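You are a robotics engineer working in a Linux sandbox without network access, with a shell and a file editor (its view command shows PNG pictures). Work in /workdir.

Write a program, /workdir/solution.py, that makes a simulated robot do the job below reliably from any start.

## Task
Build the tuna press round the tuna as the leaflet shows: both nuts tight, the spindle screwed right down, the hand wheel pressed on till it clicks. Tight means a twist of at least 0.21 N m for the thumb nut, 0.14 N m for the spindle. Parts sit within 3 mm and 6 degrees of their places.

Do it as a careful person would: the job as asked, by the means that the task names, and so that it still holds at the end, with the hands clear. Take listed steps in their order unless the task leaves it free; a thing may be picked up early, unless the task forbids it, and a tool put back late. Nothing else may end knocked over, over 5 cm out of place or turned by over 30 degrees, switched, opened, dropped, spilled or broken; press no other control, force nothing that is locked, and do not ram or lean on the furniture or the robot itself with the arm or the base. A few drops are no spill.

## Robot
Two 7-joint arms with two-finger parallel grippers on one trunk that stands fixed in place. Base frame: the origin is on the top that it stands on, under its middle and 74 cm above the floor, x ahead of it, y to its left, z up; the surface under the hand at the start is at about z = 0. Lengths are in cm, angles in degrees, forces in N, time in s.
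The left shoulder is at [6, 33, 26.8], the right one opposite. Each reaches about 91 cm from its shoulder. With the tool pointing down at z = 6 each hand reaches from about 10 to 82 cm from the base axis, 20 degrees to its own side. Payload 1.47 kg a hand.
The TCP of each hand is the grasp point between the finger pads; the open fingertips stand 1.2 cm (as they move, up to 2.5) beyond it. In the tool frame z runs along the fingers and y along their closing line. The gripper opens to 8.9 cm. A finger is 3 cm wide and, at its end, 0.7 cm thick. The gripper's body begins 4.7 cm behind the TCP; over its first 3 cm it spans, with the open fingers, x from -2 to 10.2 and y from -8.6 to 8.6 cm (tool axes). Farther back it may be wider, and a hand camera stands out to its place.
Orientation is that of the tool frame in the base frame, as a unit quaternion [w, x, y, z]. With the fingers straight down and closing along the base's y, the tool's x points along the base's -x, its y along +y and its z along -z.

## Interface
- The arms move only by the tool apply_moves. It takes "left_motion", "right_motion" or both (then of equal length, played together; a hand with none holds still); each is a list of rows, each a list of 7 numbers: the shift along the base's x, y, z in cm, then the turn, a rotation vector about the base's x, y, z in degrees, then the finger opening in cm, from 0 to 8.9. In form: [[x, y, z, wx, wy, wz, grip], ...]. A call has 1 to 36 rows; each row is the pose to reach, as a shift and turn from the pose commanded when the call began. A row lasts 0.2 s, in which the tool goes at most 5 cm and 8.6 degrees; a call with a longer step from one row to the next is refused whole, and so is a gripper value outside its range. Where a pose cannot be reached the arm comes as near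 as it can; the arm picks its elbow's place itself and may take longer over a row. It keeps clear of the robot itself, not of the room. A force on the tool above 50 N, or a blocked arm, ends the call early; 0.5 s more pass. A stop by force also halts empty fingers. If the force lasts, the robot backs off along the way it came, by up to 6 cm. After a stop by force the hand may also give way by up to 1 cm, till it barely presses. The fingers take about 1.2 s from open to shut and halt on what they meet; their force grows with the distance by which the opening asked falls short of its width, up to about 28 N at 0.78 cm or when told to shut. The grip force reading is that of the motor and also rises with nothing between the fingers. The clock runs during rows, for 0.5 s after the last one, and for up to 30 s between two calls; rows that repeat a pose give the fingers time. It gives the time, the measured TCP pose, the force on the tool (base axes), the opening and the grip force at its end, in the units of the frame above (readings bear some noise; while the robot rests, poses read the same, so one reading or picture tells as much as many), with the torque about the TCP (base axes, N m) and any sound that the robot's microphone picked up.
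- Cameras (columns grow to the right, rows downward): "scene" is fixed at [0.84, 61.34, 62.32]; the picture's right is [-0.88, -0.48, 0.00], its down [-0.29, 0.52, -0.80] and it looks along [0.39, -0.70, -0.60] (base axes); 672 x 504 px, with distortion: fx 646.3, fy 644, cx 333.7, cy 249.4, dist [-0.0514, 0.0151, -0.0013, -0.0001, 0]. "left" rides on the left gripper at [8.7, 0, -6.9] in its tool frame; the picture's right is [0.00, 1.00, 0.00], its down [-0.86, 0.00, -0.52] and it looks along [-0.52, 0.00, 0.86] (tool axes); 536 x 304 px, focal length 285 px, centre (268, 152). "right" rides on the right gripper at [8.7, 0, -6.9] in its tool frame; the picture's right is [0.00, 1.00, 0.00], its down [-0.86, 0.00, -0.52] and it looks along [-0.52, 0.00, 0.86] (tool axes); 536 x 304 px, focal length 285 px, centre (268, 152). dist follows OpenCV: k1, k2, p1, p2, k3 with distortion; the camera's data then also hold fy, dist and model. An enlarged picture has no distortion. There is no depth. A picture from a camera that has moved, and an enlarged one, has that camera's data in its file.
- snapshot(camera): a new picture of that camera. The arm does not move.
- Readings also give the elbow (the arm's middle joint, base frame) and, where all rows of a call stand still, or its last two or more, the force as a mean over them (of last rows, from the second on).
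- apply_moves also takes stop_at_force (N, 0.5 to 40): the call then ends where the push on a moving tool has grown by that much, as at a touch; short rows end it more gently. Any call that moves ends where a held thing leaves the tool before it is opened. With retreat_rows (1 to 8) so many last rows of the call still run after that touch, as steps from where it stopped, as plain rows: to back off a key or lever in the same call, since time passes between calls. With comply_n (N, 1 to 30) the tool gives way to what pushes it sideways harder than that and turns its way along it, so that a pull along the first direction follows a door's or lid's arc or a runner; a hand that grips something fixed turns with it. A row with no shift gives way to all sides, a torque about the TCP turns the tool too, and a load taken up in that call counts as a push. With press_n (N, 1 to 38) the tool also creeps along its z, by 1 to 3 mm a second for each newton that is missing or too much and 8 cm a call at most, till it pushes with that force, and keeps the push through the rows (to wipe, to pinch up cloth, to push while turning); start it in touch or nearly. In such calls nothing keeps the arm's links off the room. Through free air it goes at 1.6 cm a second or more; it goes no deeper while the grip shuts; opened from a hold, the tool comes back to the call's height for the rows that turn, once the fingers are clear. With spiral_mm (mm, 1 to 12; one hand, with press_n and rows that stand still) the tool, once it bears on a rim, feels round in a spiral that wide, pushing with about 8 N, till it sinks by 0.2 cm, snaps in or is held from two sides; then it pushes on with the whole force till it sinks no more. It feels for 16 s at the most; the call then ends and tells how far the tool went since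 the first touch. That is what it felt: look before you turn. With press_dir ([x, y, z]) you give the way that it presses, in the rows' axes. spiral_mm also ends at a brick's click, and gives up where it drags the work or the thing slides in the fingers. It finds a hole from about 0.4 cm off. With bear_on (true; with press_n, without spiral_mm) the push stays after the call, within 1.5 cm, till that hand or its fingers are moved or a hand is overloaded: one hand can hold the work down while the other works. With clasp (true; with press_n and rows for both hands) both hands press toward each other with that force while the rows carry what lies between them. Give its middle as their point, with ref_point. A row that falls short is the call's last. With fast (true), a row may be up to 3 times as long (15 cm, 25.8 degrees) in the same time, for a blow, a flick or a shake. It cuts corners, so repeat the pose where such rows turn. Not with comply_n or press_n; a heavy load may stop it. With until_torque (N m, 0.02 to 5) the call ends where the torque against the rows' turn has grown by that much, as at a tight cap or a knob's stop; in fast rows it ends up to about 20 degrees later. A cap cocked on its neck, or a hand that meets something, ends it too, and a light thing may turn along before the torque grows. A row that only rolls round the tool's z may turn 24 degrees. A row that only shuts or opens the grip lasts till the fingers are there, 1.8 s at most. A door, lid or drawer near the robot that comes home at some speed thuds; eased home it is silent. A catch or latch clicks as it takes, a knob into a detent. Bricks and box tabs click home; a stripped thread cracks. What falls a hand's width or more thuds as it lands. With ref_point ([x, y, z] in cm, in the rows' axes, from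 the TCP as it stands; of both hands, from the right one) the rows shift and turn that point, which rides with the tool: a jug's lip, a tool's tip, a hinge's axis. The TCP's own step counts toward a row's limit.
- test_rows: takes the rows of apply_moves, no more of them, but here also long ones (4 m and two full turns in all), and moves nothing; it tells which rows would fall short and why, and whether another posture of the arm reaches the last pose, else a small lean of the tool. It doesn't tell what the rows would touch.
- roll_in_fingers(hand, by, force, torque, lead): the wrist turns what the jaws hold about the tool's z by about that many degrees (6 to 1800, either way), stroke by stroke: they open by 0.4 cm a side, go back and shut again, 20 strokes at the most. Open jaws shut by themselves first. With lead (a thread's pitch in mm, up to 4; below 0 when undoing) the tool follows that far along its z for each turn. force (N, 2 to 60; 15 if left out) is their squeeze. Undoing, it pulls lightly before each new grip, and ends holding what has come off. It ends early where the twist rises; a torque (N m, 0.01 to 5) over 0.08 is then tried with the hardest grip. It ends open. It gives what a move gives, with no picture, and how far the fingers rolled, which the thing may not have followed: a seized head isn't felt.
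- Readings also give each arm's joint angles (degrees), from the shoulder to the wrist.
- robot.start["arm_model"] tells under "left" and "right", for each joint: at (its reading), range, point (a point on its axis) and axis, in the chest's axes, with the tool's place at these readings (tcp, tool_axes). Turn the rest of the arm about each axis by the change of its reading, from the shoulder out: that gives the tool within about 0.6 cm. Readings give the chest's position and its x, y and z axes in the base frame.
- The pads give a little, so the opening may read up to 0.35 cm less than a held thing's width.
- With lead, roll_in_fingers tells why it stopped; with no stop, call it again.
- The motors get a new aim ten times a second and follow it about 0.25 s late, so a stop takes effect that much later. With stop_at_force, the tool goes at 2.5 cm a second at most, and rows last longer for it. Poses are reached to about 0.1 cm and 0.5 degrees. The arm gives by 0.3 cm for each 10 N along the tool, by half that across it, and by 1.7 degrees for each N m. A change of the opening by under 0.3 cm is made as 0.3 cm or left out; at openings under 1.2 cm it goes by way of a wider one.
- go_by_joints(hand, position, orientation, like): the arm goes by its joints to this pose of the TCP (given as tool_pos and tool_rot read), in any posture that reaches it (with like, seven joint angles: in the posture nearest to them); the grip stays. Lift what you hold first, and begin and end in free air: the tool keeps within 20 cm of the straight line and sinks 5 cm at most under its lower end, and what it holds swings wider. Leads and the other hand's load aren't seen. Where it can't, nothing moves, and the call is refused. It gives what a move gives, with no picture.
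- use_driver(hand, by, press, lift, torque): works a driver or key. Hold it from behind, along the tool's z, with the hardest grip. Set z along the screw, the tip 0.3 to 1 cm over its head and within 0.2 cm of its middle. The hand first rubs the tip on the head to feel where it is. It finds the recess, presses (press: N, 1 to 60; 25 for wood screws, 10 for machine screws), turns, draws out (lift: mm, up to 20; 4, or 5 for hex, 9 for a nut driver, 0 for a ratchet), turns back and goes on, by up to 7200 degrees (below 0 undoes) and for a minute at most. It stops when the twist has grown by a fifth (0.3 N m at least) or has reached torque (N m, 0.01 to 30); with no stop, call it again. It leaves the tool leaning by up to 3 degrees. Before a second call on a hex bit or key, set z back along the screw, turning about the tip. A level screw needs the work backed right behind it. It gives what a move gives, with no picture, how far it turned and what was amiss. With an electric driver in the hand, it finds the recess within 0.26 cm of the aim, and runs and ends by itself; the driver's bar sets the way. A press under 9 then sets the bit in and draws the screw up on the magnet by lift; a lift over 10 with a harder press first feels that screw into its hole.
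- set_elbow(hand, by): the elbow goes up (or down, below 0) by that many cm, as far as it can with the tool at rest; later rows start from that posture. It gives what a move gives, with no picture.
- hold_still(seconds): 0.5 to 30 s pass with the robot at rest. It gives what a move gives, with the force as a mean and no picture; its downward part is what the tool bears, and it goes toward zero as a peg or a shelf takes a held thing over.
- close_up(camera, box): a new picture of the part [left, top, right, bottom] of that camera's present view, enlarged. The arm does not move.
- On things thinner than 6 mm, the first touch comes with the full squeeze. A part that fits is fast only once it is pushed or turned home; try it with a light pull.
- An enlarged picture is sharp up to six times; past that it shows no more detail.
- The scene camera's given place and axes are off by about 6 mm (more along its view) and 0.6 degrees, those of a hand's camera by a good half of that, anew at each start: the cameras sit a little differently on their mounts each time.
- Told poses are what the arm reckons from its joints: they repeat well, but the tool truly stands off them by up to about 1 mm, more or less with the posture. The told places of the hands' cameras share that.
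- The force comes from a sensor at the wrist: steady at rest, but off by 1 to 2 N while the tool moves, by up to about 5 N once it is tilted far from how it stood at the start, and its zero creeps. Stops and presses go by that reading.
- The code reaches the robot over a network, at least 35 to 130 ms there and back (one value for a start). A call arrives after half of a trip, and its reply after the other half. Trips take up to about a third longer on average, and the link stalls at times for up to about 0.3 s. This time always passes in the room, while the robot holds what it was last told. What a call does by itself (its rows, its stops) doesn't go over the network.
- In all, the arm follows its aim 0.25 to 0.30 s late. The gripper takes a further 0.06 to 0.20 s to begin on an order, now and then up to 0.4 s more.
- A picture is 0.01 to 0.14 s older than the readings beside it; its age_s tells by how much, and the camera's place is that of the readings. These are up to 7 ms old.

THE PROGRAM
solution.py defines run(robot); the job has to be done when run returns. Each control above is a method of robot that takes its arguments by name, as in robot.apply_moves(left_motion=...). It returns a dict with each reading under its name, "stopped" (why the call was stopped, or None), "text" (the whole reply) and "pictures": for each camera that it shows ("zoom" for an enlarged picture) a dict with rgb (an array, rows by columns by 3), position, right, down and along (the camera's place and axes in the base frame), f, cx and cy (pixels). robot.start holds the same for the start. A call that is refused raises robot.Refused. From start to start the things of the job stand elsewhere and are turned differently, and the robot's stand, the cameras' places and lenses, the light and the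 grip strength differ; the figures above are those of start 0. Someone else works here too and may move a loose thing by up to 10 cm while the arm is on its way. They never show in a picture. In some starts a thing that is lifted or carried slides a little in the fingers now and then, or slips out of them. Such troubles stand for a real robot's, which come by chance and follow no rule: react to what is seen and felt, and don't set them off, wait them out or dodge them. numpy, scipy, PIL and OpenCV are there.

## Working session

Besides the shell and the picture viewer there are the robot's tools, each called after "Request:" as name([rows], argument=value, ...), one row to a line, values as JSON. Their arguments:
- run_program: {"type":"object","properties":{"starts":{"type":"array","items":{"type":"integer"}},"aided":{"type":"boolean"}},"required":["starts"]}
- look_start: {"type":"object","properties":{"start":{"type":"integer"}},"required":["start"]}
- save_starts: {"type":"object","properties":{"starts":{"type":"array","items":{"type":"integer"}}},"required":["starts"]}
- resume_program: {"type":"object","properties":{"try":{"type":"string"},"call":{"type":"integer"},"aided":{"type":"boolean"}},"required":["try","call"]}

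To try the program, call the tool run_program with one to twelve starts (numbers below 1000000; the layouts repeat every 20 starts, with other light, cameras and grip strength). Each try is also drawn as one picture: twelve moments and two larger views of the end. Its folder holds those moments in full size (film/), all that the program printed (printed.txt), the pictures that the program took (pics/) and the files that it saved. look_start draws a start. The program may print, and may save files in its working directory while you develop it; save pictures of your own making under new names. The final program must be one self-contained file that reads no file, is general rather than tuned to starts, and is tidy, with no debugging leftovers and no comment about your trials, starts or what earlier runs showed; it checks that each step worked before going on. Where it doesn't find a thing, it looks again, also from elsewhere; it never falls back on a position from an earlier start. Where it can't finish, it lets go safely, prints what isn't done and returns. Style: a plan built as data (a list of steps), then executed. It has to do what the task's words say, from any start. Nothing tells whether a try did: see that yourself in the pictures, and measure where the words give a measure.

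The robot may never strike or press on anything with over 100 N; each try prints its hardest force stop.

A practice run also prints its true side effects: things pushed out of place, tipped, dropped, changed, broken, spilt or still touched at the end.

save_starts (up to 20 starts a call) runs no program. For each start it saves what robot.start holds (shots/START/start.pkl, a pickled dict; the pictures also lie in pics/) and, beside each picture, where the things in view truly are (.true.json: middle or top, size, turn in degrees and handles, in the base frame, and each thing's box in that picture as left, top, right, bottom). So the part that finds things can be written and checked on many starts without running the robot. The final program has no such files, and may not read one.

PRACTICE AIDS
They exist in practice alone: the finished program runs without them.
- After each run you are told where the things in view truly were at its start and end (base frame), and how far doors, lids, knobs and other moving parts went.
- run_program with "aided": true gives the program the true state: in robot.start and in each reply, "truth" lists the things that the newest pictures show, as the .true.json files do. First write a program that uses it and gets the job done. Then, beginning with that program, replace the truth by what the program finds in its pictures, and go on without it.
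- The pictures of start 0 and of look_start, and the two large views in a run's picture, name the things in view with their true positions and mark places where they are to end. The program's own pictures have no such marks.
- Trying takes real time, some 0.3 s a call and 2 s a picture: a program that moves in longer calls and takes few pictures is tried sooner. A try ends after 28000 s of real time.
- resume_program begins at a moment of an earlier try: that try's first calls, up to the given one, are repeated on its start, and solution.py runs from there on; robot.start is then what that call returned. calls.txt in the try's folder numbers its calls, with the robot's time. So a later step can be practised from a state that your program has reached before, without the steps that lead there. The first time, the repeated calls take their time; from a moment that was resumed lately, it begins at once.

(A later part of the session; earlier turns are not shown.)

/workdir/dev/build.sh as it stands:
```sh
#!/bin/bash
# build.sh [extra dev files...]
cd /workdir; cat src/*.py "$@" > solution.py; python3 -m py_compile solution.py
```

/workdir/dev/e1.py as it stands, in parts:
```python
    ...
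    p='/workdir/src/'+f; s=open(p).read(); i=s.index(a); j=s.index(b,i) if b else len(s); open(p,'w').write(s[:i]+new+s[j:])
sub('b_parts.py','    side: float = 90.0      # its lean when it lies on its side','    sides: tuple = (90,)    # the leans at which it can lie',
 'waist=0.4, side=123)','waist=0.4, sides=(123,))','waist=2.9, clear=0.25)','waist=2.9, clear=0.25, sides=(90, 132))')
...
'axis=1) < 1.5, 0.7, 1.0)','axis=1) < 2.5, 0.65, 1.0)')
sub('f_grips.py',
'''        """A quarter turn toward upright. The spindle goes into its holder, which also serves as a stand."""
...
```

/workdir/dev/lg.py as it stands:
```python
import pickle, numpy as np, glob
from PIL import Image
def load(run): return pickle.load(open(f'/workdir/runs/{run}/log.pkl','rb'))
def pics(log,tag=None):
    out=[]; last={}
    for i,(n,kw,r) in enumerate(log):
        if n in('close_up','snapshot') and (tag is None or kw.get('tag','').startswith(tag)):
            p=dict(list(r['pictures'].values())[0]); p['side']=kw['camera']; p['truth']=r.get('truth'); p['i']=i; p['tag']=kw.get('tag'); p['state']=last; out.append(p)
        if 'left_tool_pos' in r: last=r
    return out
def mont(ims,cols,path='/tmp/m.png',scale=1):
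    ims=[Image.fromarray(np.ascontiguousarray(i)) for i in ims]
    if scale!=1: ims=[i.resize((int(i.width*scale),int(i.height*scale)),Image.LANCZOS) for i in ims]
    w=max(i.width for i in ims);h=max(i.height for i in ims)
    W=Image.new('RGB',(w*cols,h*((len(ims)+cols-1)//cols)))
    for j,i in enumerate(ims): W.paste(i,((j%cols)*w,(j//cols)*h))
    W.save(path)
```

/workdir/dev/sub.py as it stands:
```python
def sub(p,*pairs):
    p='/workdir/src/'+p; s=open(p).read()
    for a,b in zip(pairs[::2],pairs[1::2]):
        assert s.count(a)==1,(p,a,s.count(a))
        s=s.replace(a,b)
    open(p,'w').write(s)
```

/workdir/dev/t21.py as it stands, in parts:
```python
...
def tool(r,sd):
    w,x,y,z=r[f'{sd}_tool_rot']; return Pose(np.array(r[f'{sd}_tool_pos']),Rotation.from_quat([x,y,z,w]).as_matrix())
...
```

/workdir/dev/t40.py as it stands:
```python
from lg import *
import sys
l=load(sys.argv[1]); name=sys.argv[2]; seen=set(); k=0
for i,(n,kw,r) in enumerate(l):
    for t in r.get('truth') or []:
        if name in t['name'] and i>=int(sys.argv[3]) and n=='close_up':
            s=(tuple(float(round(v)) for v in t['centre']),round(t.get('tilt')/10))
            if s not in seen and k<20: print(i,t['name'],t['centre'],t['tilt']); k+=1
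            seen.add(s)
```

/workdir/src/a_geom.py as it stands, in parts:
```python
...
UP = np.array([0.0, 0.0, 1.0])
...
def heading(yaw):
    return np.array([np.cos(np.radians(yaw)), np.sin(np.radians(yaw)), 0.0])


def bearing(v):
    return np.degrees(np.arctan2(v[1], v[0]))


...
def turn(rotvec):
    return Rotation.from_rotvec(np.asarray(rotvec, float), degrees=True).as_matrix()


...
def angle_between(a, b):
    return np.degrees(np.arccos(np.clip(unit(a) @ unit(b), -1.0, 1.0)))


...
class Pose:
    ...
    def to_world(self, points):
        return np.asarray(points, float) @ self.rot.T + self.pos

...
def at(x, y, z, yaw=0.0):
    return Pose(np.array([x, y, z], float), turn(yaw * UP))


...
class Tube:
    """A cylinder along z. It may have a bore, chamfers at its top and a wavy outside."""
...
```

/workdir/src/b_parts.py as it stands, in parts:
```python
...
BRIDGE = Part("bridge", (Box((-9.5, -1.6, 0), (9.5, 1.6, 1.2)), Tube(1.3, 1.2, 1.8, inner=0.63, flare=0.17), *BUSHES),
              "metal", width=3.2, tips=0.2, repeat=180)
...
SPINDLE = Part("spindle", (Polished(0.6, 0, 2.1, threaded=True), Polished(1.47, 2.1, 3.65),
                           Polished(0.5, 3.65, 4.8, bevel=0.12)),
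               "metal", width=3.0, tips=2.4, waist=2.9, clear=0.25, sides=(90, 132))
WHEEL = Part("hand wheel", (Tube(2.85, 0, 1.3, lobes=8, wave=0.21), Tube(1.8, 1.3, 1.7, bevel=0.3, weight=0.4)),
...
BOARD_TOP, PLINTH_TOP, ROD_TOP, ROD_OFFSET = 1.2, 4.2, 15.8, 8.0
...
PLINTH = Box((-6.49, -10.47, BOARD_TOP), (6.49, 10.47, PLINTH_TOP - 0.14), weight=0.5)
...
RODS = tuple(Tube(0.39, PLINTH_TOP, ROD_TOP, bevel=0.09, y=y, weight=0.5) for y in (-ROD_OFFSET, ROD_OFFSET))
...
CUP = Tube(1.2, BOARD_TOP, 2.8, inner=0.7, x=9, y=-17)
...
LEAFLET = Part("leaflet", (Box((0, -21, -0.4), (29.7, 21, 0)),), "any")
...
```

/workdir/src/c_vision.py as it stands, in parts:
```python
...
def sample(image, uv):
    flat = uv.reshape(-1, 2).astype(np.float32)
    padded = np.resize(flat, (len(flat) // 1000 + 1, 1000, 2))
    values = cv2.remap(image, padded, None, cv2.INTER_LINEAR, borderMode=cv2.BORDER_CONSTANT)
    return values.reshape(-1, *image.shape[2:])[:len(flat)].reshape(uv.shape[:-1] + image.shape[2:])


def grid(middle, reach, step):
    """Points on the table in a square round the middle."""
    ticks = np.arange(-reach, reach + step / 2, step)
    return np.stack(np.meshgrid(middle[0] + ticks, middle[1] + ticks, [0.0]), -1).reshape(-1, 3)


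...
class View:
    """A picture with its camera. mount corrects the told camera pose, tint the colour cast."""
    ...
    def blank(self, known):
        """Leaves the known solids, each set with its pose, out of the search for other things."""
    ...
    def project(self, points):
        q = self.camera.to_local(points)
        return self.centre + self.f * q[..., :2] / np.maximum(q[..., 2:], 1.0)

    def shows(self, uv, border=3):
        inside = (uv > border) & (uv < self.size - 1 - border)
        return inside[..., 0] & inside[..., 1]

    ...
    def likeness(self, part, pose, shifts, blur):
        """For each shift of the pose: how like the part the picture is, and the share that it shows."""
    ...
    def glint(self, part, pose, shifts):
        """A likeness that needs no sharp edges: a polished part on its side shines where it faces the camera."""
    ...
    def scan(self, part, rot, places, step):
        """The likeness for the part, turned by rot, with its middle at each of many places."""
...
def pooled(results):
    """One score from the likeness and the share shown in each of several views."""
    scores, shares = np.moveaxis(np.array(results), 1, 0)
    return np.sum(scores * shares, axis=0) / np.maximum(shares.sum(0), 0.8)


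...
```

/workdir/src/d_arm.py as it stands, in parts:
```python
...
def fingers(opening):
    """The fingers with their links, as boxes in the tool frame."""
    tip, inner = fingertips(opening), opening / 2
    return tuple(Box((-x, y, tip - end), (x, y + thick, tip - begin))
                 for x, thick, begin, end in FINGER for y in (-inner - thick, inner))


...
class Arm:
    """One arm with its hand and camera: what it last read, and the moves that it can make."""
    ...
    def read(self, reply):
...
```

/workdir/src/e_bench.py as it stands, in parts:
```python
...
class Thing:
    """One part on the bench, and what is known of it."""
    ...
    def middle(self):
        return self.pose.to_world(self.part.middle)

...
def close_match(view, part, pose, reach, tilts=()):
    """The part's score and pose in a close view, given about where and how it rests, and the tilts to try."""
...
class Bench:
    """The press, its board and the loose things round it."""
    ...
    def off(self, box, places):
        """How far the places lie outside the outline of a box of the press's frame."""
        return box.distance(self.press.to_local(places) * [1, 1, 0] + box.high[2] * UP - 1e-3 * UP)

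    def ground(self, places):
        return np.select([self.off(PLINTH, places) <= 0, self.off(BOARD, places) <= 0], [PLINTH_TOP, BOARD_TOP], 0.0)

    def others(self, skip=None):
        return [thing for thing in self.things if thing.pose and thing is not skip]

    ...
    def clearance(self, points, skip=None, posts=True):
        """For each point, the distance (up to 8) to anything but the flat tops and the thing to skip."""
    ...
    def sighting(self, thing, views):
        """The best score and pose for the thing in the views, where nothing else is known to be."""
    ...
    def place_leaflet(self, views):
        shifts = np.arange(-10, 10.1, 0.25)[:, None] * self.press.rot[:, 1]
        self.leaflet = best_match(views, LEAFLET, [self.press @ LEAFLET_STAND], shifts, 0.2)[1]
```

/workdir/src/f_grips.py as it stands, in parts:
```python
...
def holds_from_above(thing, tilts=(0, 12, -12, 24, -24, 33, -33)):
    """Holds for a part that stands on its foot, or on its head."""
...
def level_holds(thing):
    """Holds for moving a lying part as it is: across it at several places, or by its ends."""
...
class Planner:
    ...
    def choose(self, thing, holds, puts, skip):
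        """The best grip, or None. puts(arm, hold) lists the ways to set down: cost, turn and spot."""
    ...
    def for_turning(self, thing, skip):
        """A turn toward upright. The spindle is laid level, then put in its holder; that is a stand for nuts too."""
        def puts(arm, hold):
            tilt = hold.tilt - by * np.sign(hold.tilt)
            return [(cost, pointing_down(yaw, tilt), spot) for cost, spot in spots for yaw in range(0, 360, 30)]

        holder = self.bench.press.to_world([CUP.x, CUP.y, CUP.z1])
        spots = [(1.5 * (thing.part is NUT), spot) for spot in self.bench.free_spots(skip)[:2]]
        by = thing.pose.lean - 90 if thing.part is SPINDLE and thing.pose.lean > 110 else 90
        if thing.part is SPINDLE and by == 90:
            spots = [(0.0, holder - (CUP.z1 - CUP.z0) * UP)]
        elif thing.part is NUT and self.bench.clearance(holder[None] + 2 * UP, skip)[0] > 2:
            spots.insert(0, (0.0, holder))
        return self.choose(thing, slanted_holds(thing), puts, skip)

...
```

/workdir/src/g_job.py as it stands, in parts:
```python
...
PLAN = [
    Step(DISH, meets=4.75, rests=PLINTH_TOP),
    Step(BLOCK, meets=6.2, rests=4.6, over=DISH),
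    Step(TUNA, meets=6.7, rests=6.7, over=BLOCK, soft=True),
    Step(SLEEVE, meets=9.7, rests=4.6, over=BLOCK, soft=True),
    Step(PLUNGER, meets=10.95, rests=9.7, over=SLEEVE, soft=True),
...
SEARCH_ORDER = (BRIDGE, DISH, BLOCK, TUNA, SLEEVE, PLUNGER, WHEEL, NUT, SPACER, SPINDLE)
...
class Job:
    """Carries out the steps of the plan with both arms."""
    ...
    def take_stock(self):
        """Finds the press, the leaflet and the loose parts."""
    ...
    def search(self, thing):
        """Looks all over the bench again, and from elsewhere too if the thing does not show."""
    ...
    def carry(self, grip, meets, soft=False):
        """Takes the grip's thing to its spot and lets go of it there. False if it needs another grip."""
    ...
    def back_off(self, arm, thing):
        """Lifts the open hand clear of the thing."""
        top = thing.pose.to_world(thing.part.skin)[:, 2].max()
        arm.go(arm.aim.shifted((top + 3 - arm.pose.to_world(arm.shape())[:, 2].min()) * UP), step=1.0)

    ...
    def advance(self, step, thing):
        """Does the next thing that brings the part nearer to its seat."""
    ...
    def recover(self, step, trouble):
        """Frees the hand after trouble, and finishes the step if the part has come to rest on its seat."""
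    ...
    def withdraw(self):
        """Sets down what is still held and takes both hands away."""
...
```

```bash
cd /workdir; awk '$1>=350' runs/028_start100/dbg.txt | grep -v -E "  over|  lower" | cut -c1-150 | head -70; cd dev; OMP_NUM_THREADS=1; echo; awk '$1>=70 && $1<=120' ../runs/028_start106/dbg.txt | grep -v -E "  over|  lower" | cut -c1-150 | head
```

```text
 355 look spindle 0.54 [41.53 -19.82 2.67] 90.00 -46.94
 359 gripped 2.97 [0.00 -0.30 0.00] [-0.00 -0.02 0.03]
 361 TROUBLE the spindle slipped out of the fingers
 388 spot spindle 0.21 [25.55 -16.88 5.67] 90.00 0.00
 411 spot spindle 0.21 [25.55 -16.88 5.67] 90.00 0.00
 434 spot spindle 0.19 [41.55 -17.63 2.67] 90.00 0.00
 434 fetch spindle right tilt 0 width 2.94 yaw -10.00 to [13.97 -10.04 1.20]
 439 look spindle 0.22 [41.55 -17.63 2.67] 90.00 -14.00
 439 TROUBLE the spindle is not where it was
 466 spot spindle 0.21 [25.55 -16.63 5.67] 90.00 0.00
 489 spot spindle 0.21 [25.55 -16.63 5.67] 90.00 0.00
 512 spot spindle 0.19 [42.05 -17.63 2.67] 90.00 0.00
 512 fetch spindle right tilt 0 width 2.94 yaw -10.00 to [13.97 -10.04 1.20]
 517 look spindle 0.23 [41.55 -17.63 2.67] 90.00 -14.00
 517 TROUBLE the spindle is not where it was
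 544 spot spindle 0.21 [25.55 -11.88 5.67] 90.00 0.00
 567 spot spindle 0.21 [25.55 -16.88 5.67] 90.00 0.00
 590 spot spindle 0.14 [42.80 -17.88 3.18] 132.00 0.00
 590 fetch spindle right tilt 0 width 2.94 yaw -30.00 to [13.97 -10.04 1.20]
 595 look spindle 0.20 [41.70 -17.68 3.18] 132.00 142.00
 595 TROUBLE the spindle is not where it was
 622 spot spindle 0.21 [25.55 -12.13 5.67] 90.00 0.00
 645 spot spindle 0.20 [25.55 -12.13 5.67] 90.00 0.00
 668 spot spindle 0.13 [26.80 -17.88 5.67] 90.00 0.00
 668 fetch spindle left tilt -18 width 2.94 yaw 170.00 to [13.97 -10.04 1.20]
 674 look spindle 0.25 [25.92 -17.19 6.18] 132.00 -173.60
 674 fetch spindle left tilt -18 width 2.94 yaw -173.60 to [13.97 -10.04 1.20]
 680 look spindle 0.32 [26.71 -16.01 6.18] 132.00 12.04
 680 fetch spindle left tilt 0 width 1.20 yaw -167.96 to [13.97 -10.04 1.20]
 686 look spindle 0.26 [27.87 -15.90 6.18] 132.00 5.42
 690 gripped 0.00 [-0.30 -0.80 -1.00] [0.02 0.01 0.01]
 690 TROUBLE the fingers did not get the spindle
 716 spot spindle 0.21 [25.55 -11.88 5.67] 90.00 0.00
 739 spot spindle 0.21 [25.55 -11.88 5.67] 90.00 0.00
 762 spot spindle 0.13 [41.55 -17.63 2.67] 90.00 0.00
 762 fetch spindle right tilt 0 width 2.94 yaw -10.00 to [13.97 -10.04 1.20]
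 767 look spindle 0.21 [41.55 -17.63 2.67] 90.00 -14.00
 767 TROUBLE the spindle is not where it was
 794 spot spindle 0.20 [25.55 -16.63 5.67] 90.00 0.00
 817 spot spindle 0.20 [25.55 -16.63 5.67] 90.00 0.00
 840 spot spindle 0.13 [25.55 -16.63 5.67] 90.00 0.00
 840 fetch spindle right tilt 58 width 3.00 yaw 90.00 to [9.00 -17.00 1.20]
 845 look spindle 0.24 [25.85 -16.43 6.18] 132.00 -114.00
 845 TROUBLE the spindle is not where it was
 872 spot spindle 0.20 [25.55 -11.88 5.67] 90.00 0.00
 895 spot spindle 0.20 [25.55 -11.88 5.67] 90.00 0.00
 918 spot spindle 0.13 [42.05 -17.63 2.67] 90.00 0.00
 918 fetch spindle right tilt 0 width 2.94 yaw -10.00 to [13.97 -10.04 1.20]
 923 look spindle 0.23 [41.55 -17.63 2.67] 90.00 -14.00
 923 TROUBLE the spindle is not where it was

  71 spot bridge 0.69 [42.51 -28.49 3.30] 0.00 0.00
  71 spot drip dish 0.67 [29.01 17.76 2.20] 0.00 0.00
  71 spot drain block 0.70 [37.76 30.76 2.25] 0.00 0.00
  71 spot tuna 0.57 [44.01 19.01 2.70] 0.00 0.00
  71 spot sleeve 0.61 [48.01 31.26 3.86] 15.00 0.00
  71 spot plunger 0.69 [17.51 -20.99 2.90] 0.00 0.00
  71 spot hand wheel 0.72 [41.01 2.51 2.05] 0.00 0.00
  71 spot thumb nut 0.69 [23.76 -27.99 1.95] 0.00 0.00
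  71 spot thumb nut 0.65 [24.51 -37.74 1.95] 0.00 0.00
  71 spot spacer 0.71 [35.01 -27.99 5.85] 0.00 0.00
```

```bash
cd /workdir/dev; cat mv.py | head -20; cat lib.py | head -70
```

```text
import sys; sys.path.insert(0,'/workdir/dev')
from lg import *
# mv.py cols RUN:call ...
ims=[]
for a in sys.argv[2:]:
    r,cs=a.split(':')
    for c in cs.split(','): ims.append(np.array(Image.open(f'/workdir/runs/{r}/v{int(c):04d}.jpg')))
mont(ims,int(sys.argv[1]))
import sys; sys.path.insert(0,'/workdir/dev')
import glob as _g
def note(*a,**k): pass
for _f in sorted(_g.glob('/workdir/src/*.py')): exec(compile(open(_f).read(),_f,'exec'))
from lg import *
np.set_printoptions(suppress=True,linewidth=200,precision=2)
NAMES={'drip dish':DISH,'drain block':BLOCK,'cake of tuna':TUNA,'perforated sleeve':SLEEVE,'plunger':PLUNGER,'bridge bar':BRIDGE,'spacer tube':SPACER,'thumb nut':NUT,'spindle':SPINDLE,'hand wheel':WHEEL}
def draw(view,items,scale=1,screens=()):
    im=cv2.resize(np.clip(view.image,0,255).astype(np.uint8),None,fx=scale,fy=scale,interpolation=cv2.INTER_CUBIC)
    for part,pose in items:
        p,t,w=view.outline(part,pose)
        for (u,v),k in zip((view.project(pose.to_world(p))+.5)*scale-.5,w):
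            if abs(u)<5000 and abs(v)<5000: cv2.circle(im,(int(round(u)),int(round(v))),1,(0,255,0) if k>=.9 else (255,0,255),-1)
    return im
def all_truth(l):
    T=[]
    for _,_,r in l:
        for t in r.get('truth') or []:
            if not any(u['name']==t['name'] and np.linalg.norm(np.subtract(u['centre'],t['centre']))<1 for u in T): T.append(t)
    return T
def scene(s,_D={}):
    if not _D: _D.update(pickle.load(open('/workdir/dev/survey.pkl','rb')))
    d=_D[s]
    class Rb: start=d['start']
    mk=lambda p:View(p,d['mount'][p['side']],d['tint'][p['side']])
    return Bench(at(*d['C'],0),[Arm(Rb,'left'),Arm(Rb,'right')]),[mk(p) for p in d['survey']],d['T'],[mk(p) for p in d['spindle']]
```

```bash
cd /workdir/dev; OMP_NUM_THREADS=1 python3 mv.py 2 028_start100:355,439,595,680; awk '$1>=72 && $1<=115' ../runs/028_start106/dbg.txt | grep -v -E "  over|  lower" | cut -c1-150 | head -8
```

```text
  76 look drip dish 0.67 [28.86 17.59 2.20] 0.00 89.96
  80 gripped 0.32 [0.70 0.00 -0.10] [-0.03 -0.01 0.01]
  80 TROUBLE the fingers did not get the drip dish
 107 spot drip dish 0.62 [28.51 25.51 2.20] 0.00 0.00
 107 fetch drip dish left tilt 0 width 1.60 yaw -97.54 to [0.00 0.00 4.20]
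 113 look drip dish 0.71 [28.42 25.56 2.20] 0.00 89.96
```

View /tmp/m.png

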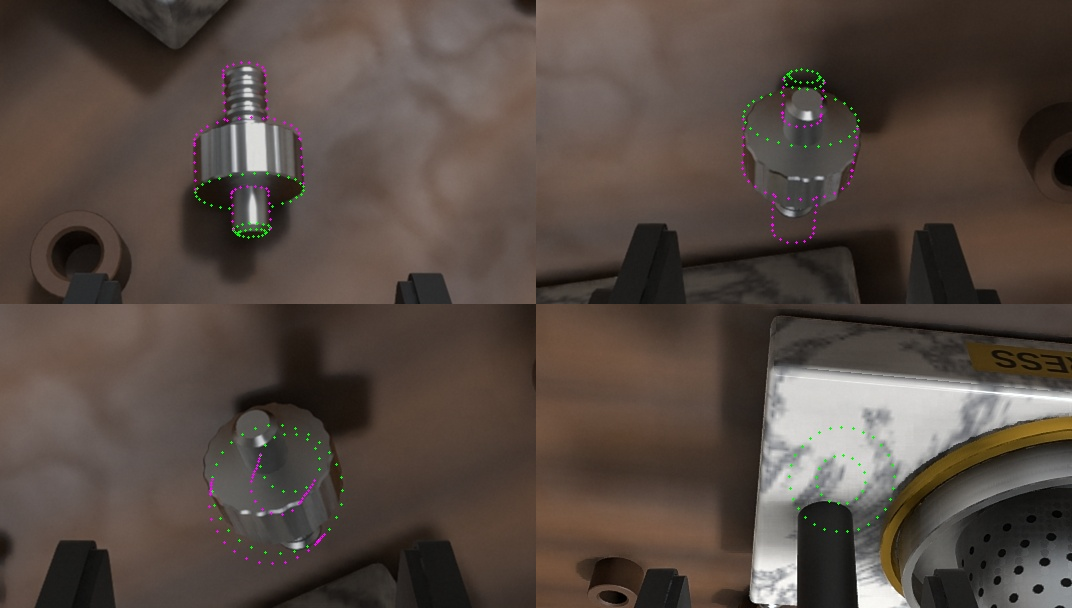

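```bash
cd /workdir/dev; cat > /tmp/ed4.py <<'E'
from sub import sub
sub('b_parts.py','sides=(90, 132))','sides=(90, 132, 67.5))')
sub('f_grips.py','''        by = thing.pose.lean - 90 if thing.part is SPINDLE and thing.pose.lean > 110 else 90
        if thing.part is SPINDLE and by == 90:
            spots = [(0.0, holder - (CUP.z1 - CUP.z0) * UP)]
''','''        by = 90
        if thing.part is SPINDLE and thing.pose.lean > 110:
            by = thing.pose.lean - 90
        elif thing.part is SPINDLE:
            by, spots = thing.pose.lean, [(0.0, holder - (CUP.z1 - CUP.z0) * UP)]
''')
E
PYTHONPATH=. python3 /tmp/ed4.py; cat t42.py | cut -c1-220; cat > t44.py <<'E'
# re-run the search for a part on logged survey views: t44.py RUN PART from to x y
from lib import *
import sys,re,time
def setup(run,upto):
    l=load(run); txt=open(f'/workdir/runs/{run}/dbg.txt').read()
    cal={m[2]:(int(m[1]),np.array(m[3].split(),float),np.array(m[4].split(),float),float(m[5])) for m in re.finditer(r'(\d+) calib (\w+) \[(.*?)\] \[(.*?)\] (\S+)',txt)}
    P=pics(l); press=at(*cal['left'][2],cal['left'][3]); tint={}
    for sd in cal:
        v=View([p for p in P if p['side']==sd and p['i']<=cal[sd][0]][-5],cal[sd][1][3:],np.ones(3))
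        m=np.median(sample(v.smooth,v.project(grid(press.pos,3.5,.1)+PLINTH_TOP*UP)),axis=0); tint[sd]=m/m.mean()
    def views(a,b):
        out=[]
        for p in P:
            if a<p['i']<=b and (a>0 or p['i']>cal[p['side']][0]):
                v=View(p,cal[p['side']][1][3:],tint[p['side']]); r=l[p['i']-1][2]; sd=p['side']; w,x,y,z=r[sd+'_tool_rot']
                v.screens=[(fingers(min(r[sd+'_opening'],8.9)),Pose(np.array(r[sd+'_tool_pos']),Rotation.from_quat([x,y,z,w]).as_matrix()))]; out.append(v)
        return out
    class Rb: start=l[0][2]
    b=Bench(press,[Arm(Rb,'left'),Arm(Rb,'right')]); first=int(re.search(r'(\d+) spot',txt)[1]); v0=views(0,first); b.place_leaflet(v0)
    byname={p.name:p for p in SEARCH_ORDER}
    for m in re.finditer(rf' {first} spot (.*?) [\d.]+ \[(.*?)\] (\S+)',txt):
        part=byname[m[1]]; rot=turn([float(m[3]),0,0])@turn(90*UP*(part is BRIDGE)); b.things.append(Thing(part,Pose(np.array(m[2].split(),float)-rot@part.middle,rot)))
    b.before=[(t.part.solids,t.pose) for t in b.things]
    for m in re.finditer(r'(\d+) SEAT (.*?) \[(.*?)\]',txt):
        if int(m[1])<=upto:
            t=[t for t in b.things if t.part.name==m[2] and not t.seat][0]; t.seat=at(*np.array(m[3].split(),float),90); t.pose=press@t.seat
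    return b,views,v0
if __name__=='__main__':
    b,views,v0=setup('028_start100',361)
    th=[t for t in b.things if t.part is SPINDLE][0]; th.trail=[th.middle,b.press.to_world([9,-17,0])]; th.pose=None; th.fallen=True
    for a,e in ((361,388),(388,411),(411,434),(361,411),(361,434)):
        t=time.time(); s,p=b.sighting(th,views(a,e)); print(a,e,round(s,2),p.to_world(SPINDLE.middle),round(p.lean),round(bearing(p.axis)),round(time.time()-t),'s')
    for c in (439,517,595):
        v=views(c-1,c)[0]; v.by_colour=.5; rot=turn(90*heading(76)); s,p=close_match(v,SPINDLE,Pose([41.55,-17.63,2.67]-rot@SPINDLE.middle,rot),1.2)
        print(c,round(s,2),p.to_world(SPINDLE.middle),round(p.lean),round(bearing(p.axis)))
    ims=[]
    for v in views(361,434):
        u=v.project(np.array([41.6,-17.7,2.7]))
        if v.shows(u,30): ims.append(cv2.resize(np.clip(v.image,0,255).astype(np.uint8)[int(u[1])-30:int(u[1])+30,int(u[0])-30:int(u[0])+30],None,fx=3,fy=3,interpolation=cv2.INTER_CUBIC))
    mont(ims,6)
E
OMP_NUM_THREADS=1 timeout 550 python3 t44.py
```

```text
# general attitude search on logged looks
from lib import *
import sys,re,time
inv={v.name:k for k,v in NAMES.items()}
ims=[]
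for a in sys.argv[1:]:
    run,cs=a.split(':'); l=load(run); txt=open(f'/workdir/runs/{run}/dbg.txt').read(); P={p['i']:p for p in pics(l)}
    mount={m[1]:np.array(m[2].split(),float)[3:] for m in re.finditer(r'calib (\w+) \[(.*?)\]',txt)}
    for c in cs.split(','):
        m=re.search(r'\b'+c+r' look ([a-z ]+) (\S+) \[(.*?)\] (\S+) (\S+)',txt); part=[p for p in NAMES.values() if p.name==m[1]][0]
        mid=np.array(m[3].split(),float); lean=float(m[4]); rot=turn(lean*heading(float(m[5])+90)); pose=Pose(mid-rot@part.middle,rot)
        p=P[int(c)]; v=View(p,mount[p['side']],np.ones(3)); v.by_colour=.5; t=time.time()
        s0,p0=close_match(v,part,pose,1.2); s1,p1=s0,p0
        T=sorted([(round(np.linalg.norm(t['centre']-mid),1),t['tilt'],t['centre']) for t in p['truth'] if NAMES.get(t['name']) is part])[:1]
        print(run,c,part.name,f'{s0:.2f} {p0.lean:.0f} -> {s1:.2f} {p1.lean:.0f} dir {bearing(p1.axis):.0f} (was {m[5]})',p1.to_world(part.middle),T,f'{time.time()-t:.1f}s')
        ims.append(draw(v,[(part,p1)]))
mont(ims,3)
```

```bash
cd /workdir/dev; uptime; sed -i 's/((361,388),(388,411),(411,434),(361,411),(361,434))/((361,388),(388,411),(411,434))/' t44.py; time OMP_NUM_THREADS=1 timeout 500 python3 -u t44.py 2>&1 | tail
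```

```text
 21:24:39 up 1 day,  7:31,  0 users,  load average: 0.88, 0.87, 0.49
361 388 0.21 [ 25.8  -17.38   5.67] 68 -70 71 s
388 411 0.18 [ 37.05 -14.13   5.67] 68 110 62 s
411 434 0.47 [ 41.3  -17.38   2.67] 90 -10 71 s
439 0.36 [ 41.52 -17.65   2.67] 68 -15
517 0.36 [ 41.52 -17.63   2.67] 68 -16
595 0.37 [ 41.5  -17.66   2.67] 68 -15
real	3m30.545s
user	2m59.464s
sys	0m20.590s
```

```bash
cd /workdir/dev; cat > t45.py <<'E'
from t44 import *
b,views,v0=setup('028_start100',361)
mid=np.array([41.52,-17.65,2.67]); rot=turn(67.5*heading(75)); pose=Pose(mid-rot@SPINDLE.middle,rot)
plain=replace(SPINDLE,solids=tuple(Tube(s.outer,s.z0,s.z1,bevel=s.bevel) for s in SPINDLE.solids))
sh=grid([0,0],.25,.25)
for v in views(361,434):
    g=v.glint(SPINDLE,pose,sh)
    if g[1].max()>0: print(v.camera.pos,'angle',round(angle_between(pose.axis,v.camera.pos-mid)),'glint',g[0].max().round(2),'edges',v.likeness(plain,pose,sh,.15)[0].max().round(2),'fine',v.likeness(SPINDLE,pose,sh,.1)[0].max().round(2))
th=Thing(SPINDLE); 
known=[(LEAFLET.solids,b.leaflet),(RODS,b.press)]+[(o.part.solids,o.pose) for o in b.others() if o.part is not SPINDLE]
V=views(361,388)
for v in V: v.blank(known+v.screens)
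places=grid(mid,22,.25); places=places[b.off(PLINTH,places)>0]; middles=places+(b.ground(places)+1.47)[:,None]*UP
far=np.linalg.norm(middles-mid,axis=1)>3
for yaw in (75,160,250):
    s=pooled([v.scan(plain,turn(67.5*heading(yaw)),middles,.25) for v in V]); print(yaw,'true',s[~far].max().round(2),'false',s[far].max().round(2),middles[far][s[far].argmax()])
E
OMP_NUM_THREADS=1 timeout 500 python3 -u t45.py 2>&1 | tail -20
```

```text
[ 38.93 -17.93  44.74] angle 71 glint 0.29 edges 0.22 fine 0.3
[ 39.03 -30.86  44.66] angle 67 glint 0.0 edges 0.2 fine 0.15
[ 49.96 -17.88  44.66] angle 56 glint 0.07 edges 0.22 fine 0.2
[ 50.06 -30.75  44.67] angle 53 glint 0.0 edges 0.22 fine 0.2
[ 28.01 -18.    44.64] angle 85 glint 0.63 edges 0.17 fine 0.35
[ 28.01 -31.01  44.68] angle 81 glint 0.41 edges 0.15 fine 0.26
75 true 0.21 false 0.23 [49.52 -0.4   2.67]
160 true 0.13 false 0.19 [ 52.52 -35.4    1.47]
250 true 0.1 false 0.15 [ 22.77 -18.65   2.67]
```

View /tmp/m.png

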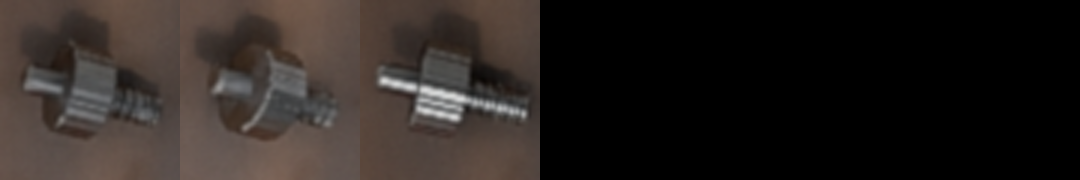

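```bash
cd /workdir; cat > dev/e12.py <<'E'


def _experiment(robot):
    job = Job(robot); job.take_stock()
    thing = [t for t in job.bench.things if t.part is SPINDLE][0]; step = [s for s in PLAN if s.part is SPINDLE][0]
    rng = np.random.default_rng(int(np.sum(robot.start['pictures']['scene']['rgb'], dtype=np.int64)))
    holds = [h for h in (level_holds(thing) if thing.pose.lean > 45 else holds_from_above(thing)) if 2.8 < h.width < 3.1]
    grip = None
    for _ in range(40):
        spot = job.bench.press.to_world([rng.uniform(9, 16), rng.uniform(-14, 6), BOARD_TOP]); yaw = rng.uniform(0, 360)
        if job.bench.clearance(spot[None] + UP, thing)[0] < 3: continue
        def puts(arm, hold):
            return [(0.0, turn(yaw * UP) @ turn((60 - thing.pose.lean) * s * (thing.pose @ hold.tool).rot[:, 1]) @ thing.pose.rot @ hold.tool.rot, spot) for s in (1, -1)
                    if abs(angle_between(turn((60 - thing.pose.lean) * s * (thing.pose @ hold.tool).rot[:, 1]) @ thing.pose.axis, UP) - 60) < 3]
        grip = job.planner.choose(thing, holds, puts, thing)
        if grip and job.carry(grip, 0.0): break
    job.back_off(grip.arm, thing); print('placed', thing.middle.round(1), round(thing.pose.lean), round(bearing(thing.pose.axis)))
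    thing.pose, thing.fallen, job.grip, trouble = None, True, None, None
    for _ in range(14):
        try:
            job.recover(step, trouble) if trouble and job.grip else job.advance(step, thing)
            job.grip = trouble = None
        except Trouble as e:
            print('T', e); trouble = e
        print('now', thing.pose and (thing.middle.round(1).tolist(), round(thing.pose.lean)))
        if thing.pose and thing.pose.lean < 5: break
    job.withdraw()
_run = _experiment
E
dev/build.sh dev/logger.py dev/e12.py
```

```text
(no output)
```

Request:
run_program(starts=[100,102,110,116], aided=true)

```text
start 100: the program ran to its end; ended at 268 s after 152 calls; force stops 0; side effects: none; picture: runs/029_start100/film.png
truly, at the start (base frame, cm): drip dish middle [35.0, 12.0, 2.2], turned -90.0 degrees; drain block middle [34.0, 24.0, 2.3], turned -90.0 degrees; cake of tuna middle [44.6, 15.1, 2.7], turned -93.0 degrees; perforated sleeve middle [45.7, 7.0, 4.4], turned 149.0 degrees; plunger middle [26.8, -23.9, 2.9], turned 10.0 degrees; bridge bar middle [47.5, -33.5, 3.3], turned -90.0 degrees; spacer tube middle [40.0, -33.0, 5.9], turned -90.0 degrees; spacer tube middle [40.0, -39.0, 5.9], turned -90.0 degrees; thumb nut middle [29.4, -32.8, 2.0], turned 15.0 degrees; thumb nut middle [35.4, -43.1, 2.0], turned 175.0 degrees; spindle middle [41.7, -19.7, 2.7], turned 133.0 degrees; hand wheel middle [43.7, -6.9, 2.1], turned 89.0 degrees; press plinth middle [31.0, -8.0, 8.5], turned -90.0 degrees; press parts board middle [36.0, -8.0, 1.4], turned -90.0 degrees; tuna press leaflet middle [62.3, -11.4, 13.3], turned -90.0 degrees
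truly, at the end (base frame, cm): drip dish middle [35.0, 12.0, 2.2], turned -90.0 degrees; drain block middle [34.0, 24.0, 2.3], turned -90.0 degrees; cake of tuna middle [44.6, 15.1, 2.7], turned -93.0 degrees; perforated sleeve middle [45.7, 7.0, 4.4], turned 149.0 degrees; plunger middle [26.8, -23.9, 2.9], turned 10.0 degrees; bridge bar middle [47.5, -33.5, 3.3], turned -90.0 degrees; spacer tube middle [40.0, -33.0, 5.9], turned -90.0 degrees; spacer tube middle [40.0, -39.0, 5.9], turned -90.0 degrees; thumb nut middle [29.4, -32.8, 2.0], turned 15.0 degrees; thumb nut middle [35.4, -43.1, 2.0], turned 175.0 degrees; spindle middle [40.0, -25.0, 3.6], turned 68.0 degrees; hand wheel middle [43.7, -6.9, 2.1], turned 89.0 degrees
placed [ 44.7 -17.5   2.9] 60 -151
now ([43.8, -17.6, 2.7], 90)
now ([40.1, -24.9, 3.6], 0)
real s 451 calls 152

start 102: the program ran to its end; ended at 298 s after 167 calls; force stops 0; side effects: none; picture: runs/029_start102/film.png
truly, at the start (base frame, cm): drip dish middle [35.0, 17.0, 2.2], turned -90.0 degrees; drain block middle [34.0, 29.0, 2.3], turned -90.0 degrees; cake of tuna middle [47.4, 17.5, 2.7], turned 35.0 degrees; perforated sleeve middle [52.8, 27.2, 4.0], turned -48.0 degrees; plunger middle [35.7, -41.6, 2.9], turned 78.0 degrees; bridge bar middle [47.5, -28.5, 3.3], turned -90.0 degrees; spacer tube middle [40.0, -28.0, 5.9], turned -90.0 degrees; spacer tube middle [40.0, -34.0, 5.9], turned -90.0 degrees; thumb nut middle [22.6, -22.1, 2.0], turned 134.0 degrees; thumb nut middle [35.3, -31.7, 2.0], turned -169.0 degrees; spindle middle [38.5, -17.2, 2.7], turned 160.0 degrees; hand wheel middle [44.4, -9.9, 2.1], turned 28.0 degrees; press plinth middle [31.0, -3.0, 8.5], turned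 -90.0 degrees; press parts board middle [36.0, -3.0, 1.4], turned -90.0 degrees; tuna press leaflet middle [63.0, -3.0, 13.3], turned -90.0 degrees
truly, at the end (base frame, cm): drip dish middle [35.0, 17.0, 2.2], turned -90.0 degrees; drain block middle [34.0, 29.0, 2.3], turned -90.0 degrees; cake of tuna middle [47.4, 17.5, 2.7], turned 35.0 degrees; perforated sleeve middle [52.8, 27.2, 4.0], turned -48.0 degrees; plunger middle [35.7, -41.6, 2.9], turned 78.0 degrees; bridge bar middle [47.5, -28.5, 3.3], turned -90.0 degrees; spacer tube middle [40.0, -28.0, 5.9], turned -90.0 degrees; spacer tube middle [40.0, -34.0, 5.9], turned -90.0 degrees; thumb nut middle [22.6, -22.1, 2.0], turned 134.0 degrees; thumb nut middle [35.3, -31.7, 2.0], turned -169.0 degrees; spindle middle [40.0, -20.0, 3.6], turned 81.0 degrees; hand wheel middle [44.4, -9.9, 2.1], turned 28.0 degrees
placed [46.2  1.2  2.9] 60 -30
now ([47.0, 1.0, 2.7], 90)
now ([44.9, 1.4, 2.7], 90)
now ([40.0, -20.0, 3.6], 0)
real s 472 calls 168

start 110: the program crashed; ended at 85 s after 71 calls; force stops 0; side effects: none; picture: runs/029_start110/film.png
truly, at the start (base frame, cm): drip dish middle [35.0, 17.0, 2.2], turned -90.0 degrees; drain block middle [34.0, 29.0, 2.3], turned -90.0 degrees; cake of tuna middle [45.5, 11.5, 2.7], turned 92.0 degrees; perforated sleeve middle [49.9, 28.7, 4.4], turned 155.0 degrees; plunger middle [23.4, -20.2, 2.9], turned 154.0 degrees; bridge bar middle [47.5, -28.5, 3.3], turned -90.0 degrees; spacer tube middle [40.0, -28.0, 5.9], turned -90.0 degrees; spacer tube middle [40.0, -34.0, 5.9], turned -90.0 degrees; thumb nut middle [34.8, -26.0, 2.0], turned 140.0 degrees; thumb nut middle [25.7, -31.1, 2.0], turned 90.0 degrees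; spindle middle [44.3, -20.4, 2.7], turned 21.0 degrees; hand wheel middle [47.4, 0.0, 2.1], turned 101.0 degrees; tuna press leaflet middle [63.0, -3.0, 13.3], turned -90.0 degrees; press plinth middle [31.0, -3.0, 8.5], turned -90.0 degrees; press parts board middle [36.0, -3.0, 1.4], turned -90.0 degrees
truly, at the end (base frame, cm): drip dish middle [35.0, 17.0, 2.2], turned -90.0 degrees; drain block middle [34.0, 29.0, 2.3], turned -90.0 degrees; cake of tuna middle [45.5, 11.5, 2.7], turned 92.0 degrees; perforated sleeve middle [49.9, 28.7, 4.4], turned 155.0 degrees; plunger middle [23.4, -20.2, 2.9], turned 154.0 degrees; bridge bar middle [47.5, -28.5, 3.3], turned -90.0 degrees; spacer tube middle [40.0, -28.0, 5.9], turned -90.0 degrees; spacer tube middle [40.0, -34.0, 5.9], turned -90.0 degrees; thumb nut middle [34.8, -26.0, 2.0], turned 140.0 degrees; thumb nut middle [25.7, -31.1, 2.0], turned 90.0 degrees; spindle middle [44.3, -20.4, 2.7], turned 21.0 degrees; hand wheel middle [47.4, 0.0, 2.1], turned 101.0 degrees; press plinth middle [31.0, -3.0, 8.5], turned -90.0 degrees
real s 183 calls 72
Traceback (most recent call last):
  File "solution.py", line 1769, in run
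    try: _run(lg)
         ~~~~^^^^
  File "solution.py", line 1787, in _experiment
    job.back_off(grip.arm, thing); print('placed', thing.middle.round(1), round(thing.pose.lean), round(bearing(thing.pose.axis)))
                 ^^^^^^^^
AttributeError: 'NoneType' object has no attribute 'arm'

start 116: the program crashed; ended at 128 s after 76 calls; force stops 0; side effects: none; picture: runs/029_start116/film.png
truly, at the start (base frame, cm): drip dish middle [35.0, 17.0, 2.2], turned -90.0 degrees; drain block middle [36.5, 31.8, 2.3], turned 34.0 degrees; cake of tuna middle [48.2, 14.9, 2.7], turned -157.0 degrees; perforated sleeve middle [45.7, 29.3, 4.4], turned 23.0 degrees; plunger middle [33.7, -23.7, 2.9], turned 52.0 degrees; bridge bar middle [47.5, -28.5, 3.3], turned -90.0 degrees; spacer tube middle [40.0, -28.0, 5.9], turned -90.0 degrees; spacer tube middle [40.0, -34.0, 5.9], turned -90.0 degrees; thumb nut middle [26.3, -26.8, 2.0], turned -81.0 degrees; thumb nut middle [30.1, -39.8, 2.0], turned 88.0 degrees; spindle middle [42.5, -14.9, 2.7], turned 93.0 degrees; hand wheel middle [46.8, -6.0, 2.1], turned -76.0 degrees; tuna press leaflet middle [63.0, -3.0, 13.3], turned -90.0 degrees; press plinth middle [31.0, -3.0, 8.5], turned -90.0 degrees; press parts board middle [36.0, -3.0, 1.4], turned -90.0 degrees
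truly, at the end (base frame, cm): drip dish middle [35.0, 17.0, 2.2], turned -90.0 degrees; drain block middle [36.5, 31.8, 2.3], turned 34.0 degrees; cake of tuna middle [48.2, 14.9, 2.7], turned -157.0 degrees; perforated sleeve middle [45.7, 29.3, 4.4], turned 23.0 degrees; plunger middle [33.7, -23.7, 2.9], turned 52.0 degrees; bridge bar middle [47.5, -28.5, 3.3], turned -90.0 degrees; spacer tube middle [40.0, -28.0, 5.9], turned -90.0 degrees; spacer tube middle [40.0, -34.0, 5.9], turned -90.0 degrees; thumb nut middle [26.3, -26.8, 2.0], turned -81.0 degrees; thumb nut middle [30.1, -39.8, 2.0], turned 88.0 degrees; spindle middle [46.8, -12.4, 2.7], turned 124.0 degrees; hand wheel middle [46.8, -6.0, 2.1], turned -76.0 degrees; press parts board middle [36.0, -3.0, 1.4], turned -90.0 degrees; press plinth middle [31.0, -3.0, 8.5], turned -90.0 degrees; tuna press leaflet middle [63.0, -3.0, 13.3], turned -90.0 degrees
real s 200 calls 77
Traceback (most recent call last):
  File "solution.py", line 1769, in run
    try: _run(lg)
         ~~~~^^^^
  File "solution.py", line 1786, in _experiment
    if grip and job.carry(grip, 0.0): break
                ~~~~~~~~~^^^^^^^^^^^
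  File "solution.py", line 1489, in carry
    if not self.approach(grip):
           ~~~~~~~~~~~~~^^^^^^
  File "solution.py", line 1398, in approach
    raise Trouble(f"the {part.name} is not where it was")
<run_path>.Trouble: the spindle is not where it was
```

```bash
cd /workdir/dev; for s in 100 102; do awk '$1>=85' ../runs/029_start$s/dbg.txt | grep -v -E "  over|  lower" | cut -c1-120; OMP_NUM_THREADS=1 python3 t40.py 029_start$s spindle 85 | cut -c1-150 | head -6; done
```

```text
 115 spot spindle 0.74 [43.78 -17.64 2.67] 90.00 0.00
 115 fetch spindle left tilt -35 width 3.00 yaw -150.00 to [9.00 -17.00 1.20]
 121 look spindle 0.38 [43.83 -17.66 2.67] 90.00 -154.05
 125 gripped 2.97 [2.00 0.40 -1.20] [0.01 -0.01 0.01]
 127 refused it found no way there; nothing moved [64.00 33.00 2.00 81.00 -39.00 72.00 -74.00] [44.00 32.00 0.00 91.00 6
 133 in hand spindle 0.61 0.62 [0.02 0.04 0.03]
 137   push [0.06 0.05 1.45] [1.90 0.40 1.10] [-0.07 -0.28 0.34]
 139 in hand spindle 0.60 0.63 [0.01 0.01 0.01]
 142   push [0.12 0.07 1.38] [2.40 0.00 0.10] [-0.06 -0.30 0.32]
 145   push [0.12 0.07 1.22] [0.10 0.30 -0.10] [-0.05 -0.23 0.31]
96 spindle [43.9, -17.8, 2.7] 90
133 spindle [39.8, -25.1, 7.6] 1
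139 spindle [39.9, -25.0, 5.0] 0
  86 gripped 2.96 [-0.50 0.00 0.60] [-0.00 0.01 0.01]
 121 spot spindle 0.51 [46.99 0.96 2.67] 90.00 0.00
 121 fetch spindle left tilt 0 width 2.94 yaw -30.00 to [14.00 4.00 1.20]
 127 look spindle 0.53 [46.79 0.74 2.67] 90.00 -29.82
 131 gripped 3.00 [0.10 0.10 0.50] [0.01 0.01 0.05]
 141 fetch spindle right tilt 50 width 3.00 yaw 105.00 to [9.00 -17.00 1.20]
 148 look spindle 0.59 [45.02 1.54 2.67] 90.00 -75.48
 152 gripped 2.96 [-0.40 -0.10 0.80] [0.05 0.09 -0.02]
 159 in hand spindle 0.48 0.40 [0.00 0.00 0.06]
101 spindle [46.8, 0.8, 2.7] 90
148 spindle [45.1, 1.5, 2.7] 90
159 spindle [40.0, -20.0, 7.8] 0
```

```bash
cd /workdir; cat dev/rp.py; cat dev/replayer.py | cut -c1-200
```

```text
REPLAYS = [('022_start65', 320), ('022_start68', 252), ('022_start73', 237)]


# dev only: feeds the recorded replies of an earlier try up to the call at which it is resumed
def _replaying(robot):
    import pickle, glob
    t = robot.start['time_s']
    for name, n in REPLAYS:
        old = pickle.load(open(f'/workdir/runs/{name}/log.pkl', 'rb'))
        if abs(old[n][2].get('time_s', -1) - t) < 15 and np.allclose(old[n][2]['left_tool_pos'], robot.start['left_tool_pos'], atol=.3) and np.allclose(old[n][2]['right_tool_pos'], robot.start['right_
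    else: raise RuntimeError(f'no replay for {t}')
    class R:
        Refused = robot.Refused; start = old[0][2]; k = 0
        def __getattr__(s, name):
            def call(**kw):
                if R.k < n:
                    nm, okw, r = old[R.k + 1]
                    same = nm == name and all(np.allclose(kw[a], okw[a], atol=.3) for a in kw if not isinstance(kw[a], str) and np.shape(kw[a]) == np.shape(okw.get(a)))
                    if not same:
                        note('REPLAY differs', R.k + 1, nm, name, loud=True)
                        if name == 'go_by_joints': raise robot.Refused('replay')
                        raise RuntimeError('replay')
                    R.k += 1
                    return r
                return getattr(robot, name)(**kw)
            return call
    return R()
_run2 = run
def run(robot): _run2(_replaying(robot))
```

```bash
cd /workdir; echo "REPLAYS = [('028_start100', 361)]" > dev/rp.py; dev/build.sh dev/logger.py dev/rp.py dev/replayer.py; sed -n '360,364p' runs/028_start100/calls.txt | cut -c1-160
```

```text
360 893.0 s apply_moves
361 894.4 s apply_moves
362 895.6 s apply_moves
363 897.0 s apply_moves
364 898.7 s apply_moves
```

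Request:
resume_program(try="028_start100", call=361, aided=true)

```text
start 100: the program ran to its end; ended at 1386 s after 181 calls; force stops 0; side effects: none; picture: runs/030_start100/film.png
truly, at the start (base frame, cm): drip dish middle [35.0, 12.0, 2.2], turned -90.0 degrees; drain block middle [34.0, 24.0, 2.3], turned -90.0 degrees; cake of tuna middle [44.6, 15.1, 2.7], turned -93.0 degrees; perforated sleeve middle [45.7, 7.0, 4.4], turned 149.0 degrees; plunger middle [26.8, -23.9, 2.9], turned 10.0 degrees; bridge bar middle [47.5, -33.5, 3.3], turned -90.0 degrees; spacer tube middle [40.0, -33.0, 5.9], turned -90.0 degrees; spacer tube middle [40.0, -39.0, 5.9], turned -90.0 degrees; thumb nut middle [29.4, -32.8, 2.0], turned 15.0 degrees; thumb nut middle [35.4, -43.1, 2.0], turned 175.0 degrees; spindle middle [41.7, -19.7, 2.7], turned 133.0 degrees; hand wheel middle [43.7, -6.9, 2.1], turned 89.0 degrees; press plinth middle [31.0, -8.0, 8.5], turned -90.0 degrees; press parts board middle [36.0, -8.0, 1.4], turned -90.0 degrees; tuna press leaflet middle [62.3, -11.4, 13.3], turned -90.0 degrees
truly, at the end (base frame, cm): drip dish middle [31.0, -8.0, 5.2], turned -67.0 degrees; drain block middle [31.0, -8.0, 5.7], turned -143.0 degrees; cake of tuna middle [31.0, -8.0, 8.2], turned -161.0 degrees; perforated sleeve middle [31.0, -8.0, 7.8], turned 81.0 degrees; plunger middle [31.0, -8.1, 11.4], turned -43.0 degrees; bridge bar middle [31.0, -8.0, 14.4], turned -90.0 degrees; spacer tube middle [31.0, 0.0, 8.8], turned -67.0 degrees; spacer tube middle [31.0, -16.0, 8.8], turned -68.0 degrees; thumb nut middle [31.0, -16.0, 15.4], turned -52.0 degrees; thumb nut middle [31.0, 0.0, 15.4], turned -175.0 degrees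; spindle middle [31.0, -8.0, 15.5], turned 60.0 degrees; hand wheel middle [31.0, -8.0, 17.6], turned 93.0 degrees
 361 TROUBLE the spindle slipped out of the fingers
The press is built.
real s 1152 calls 543
```

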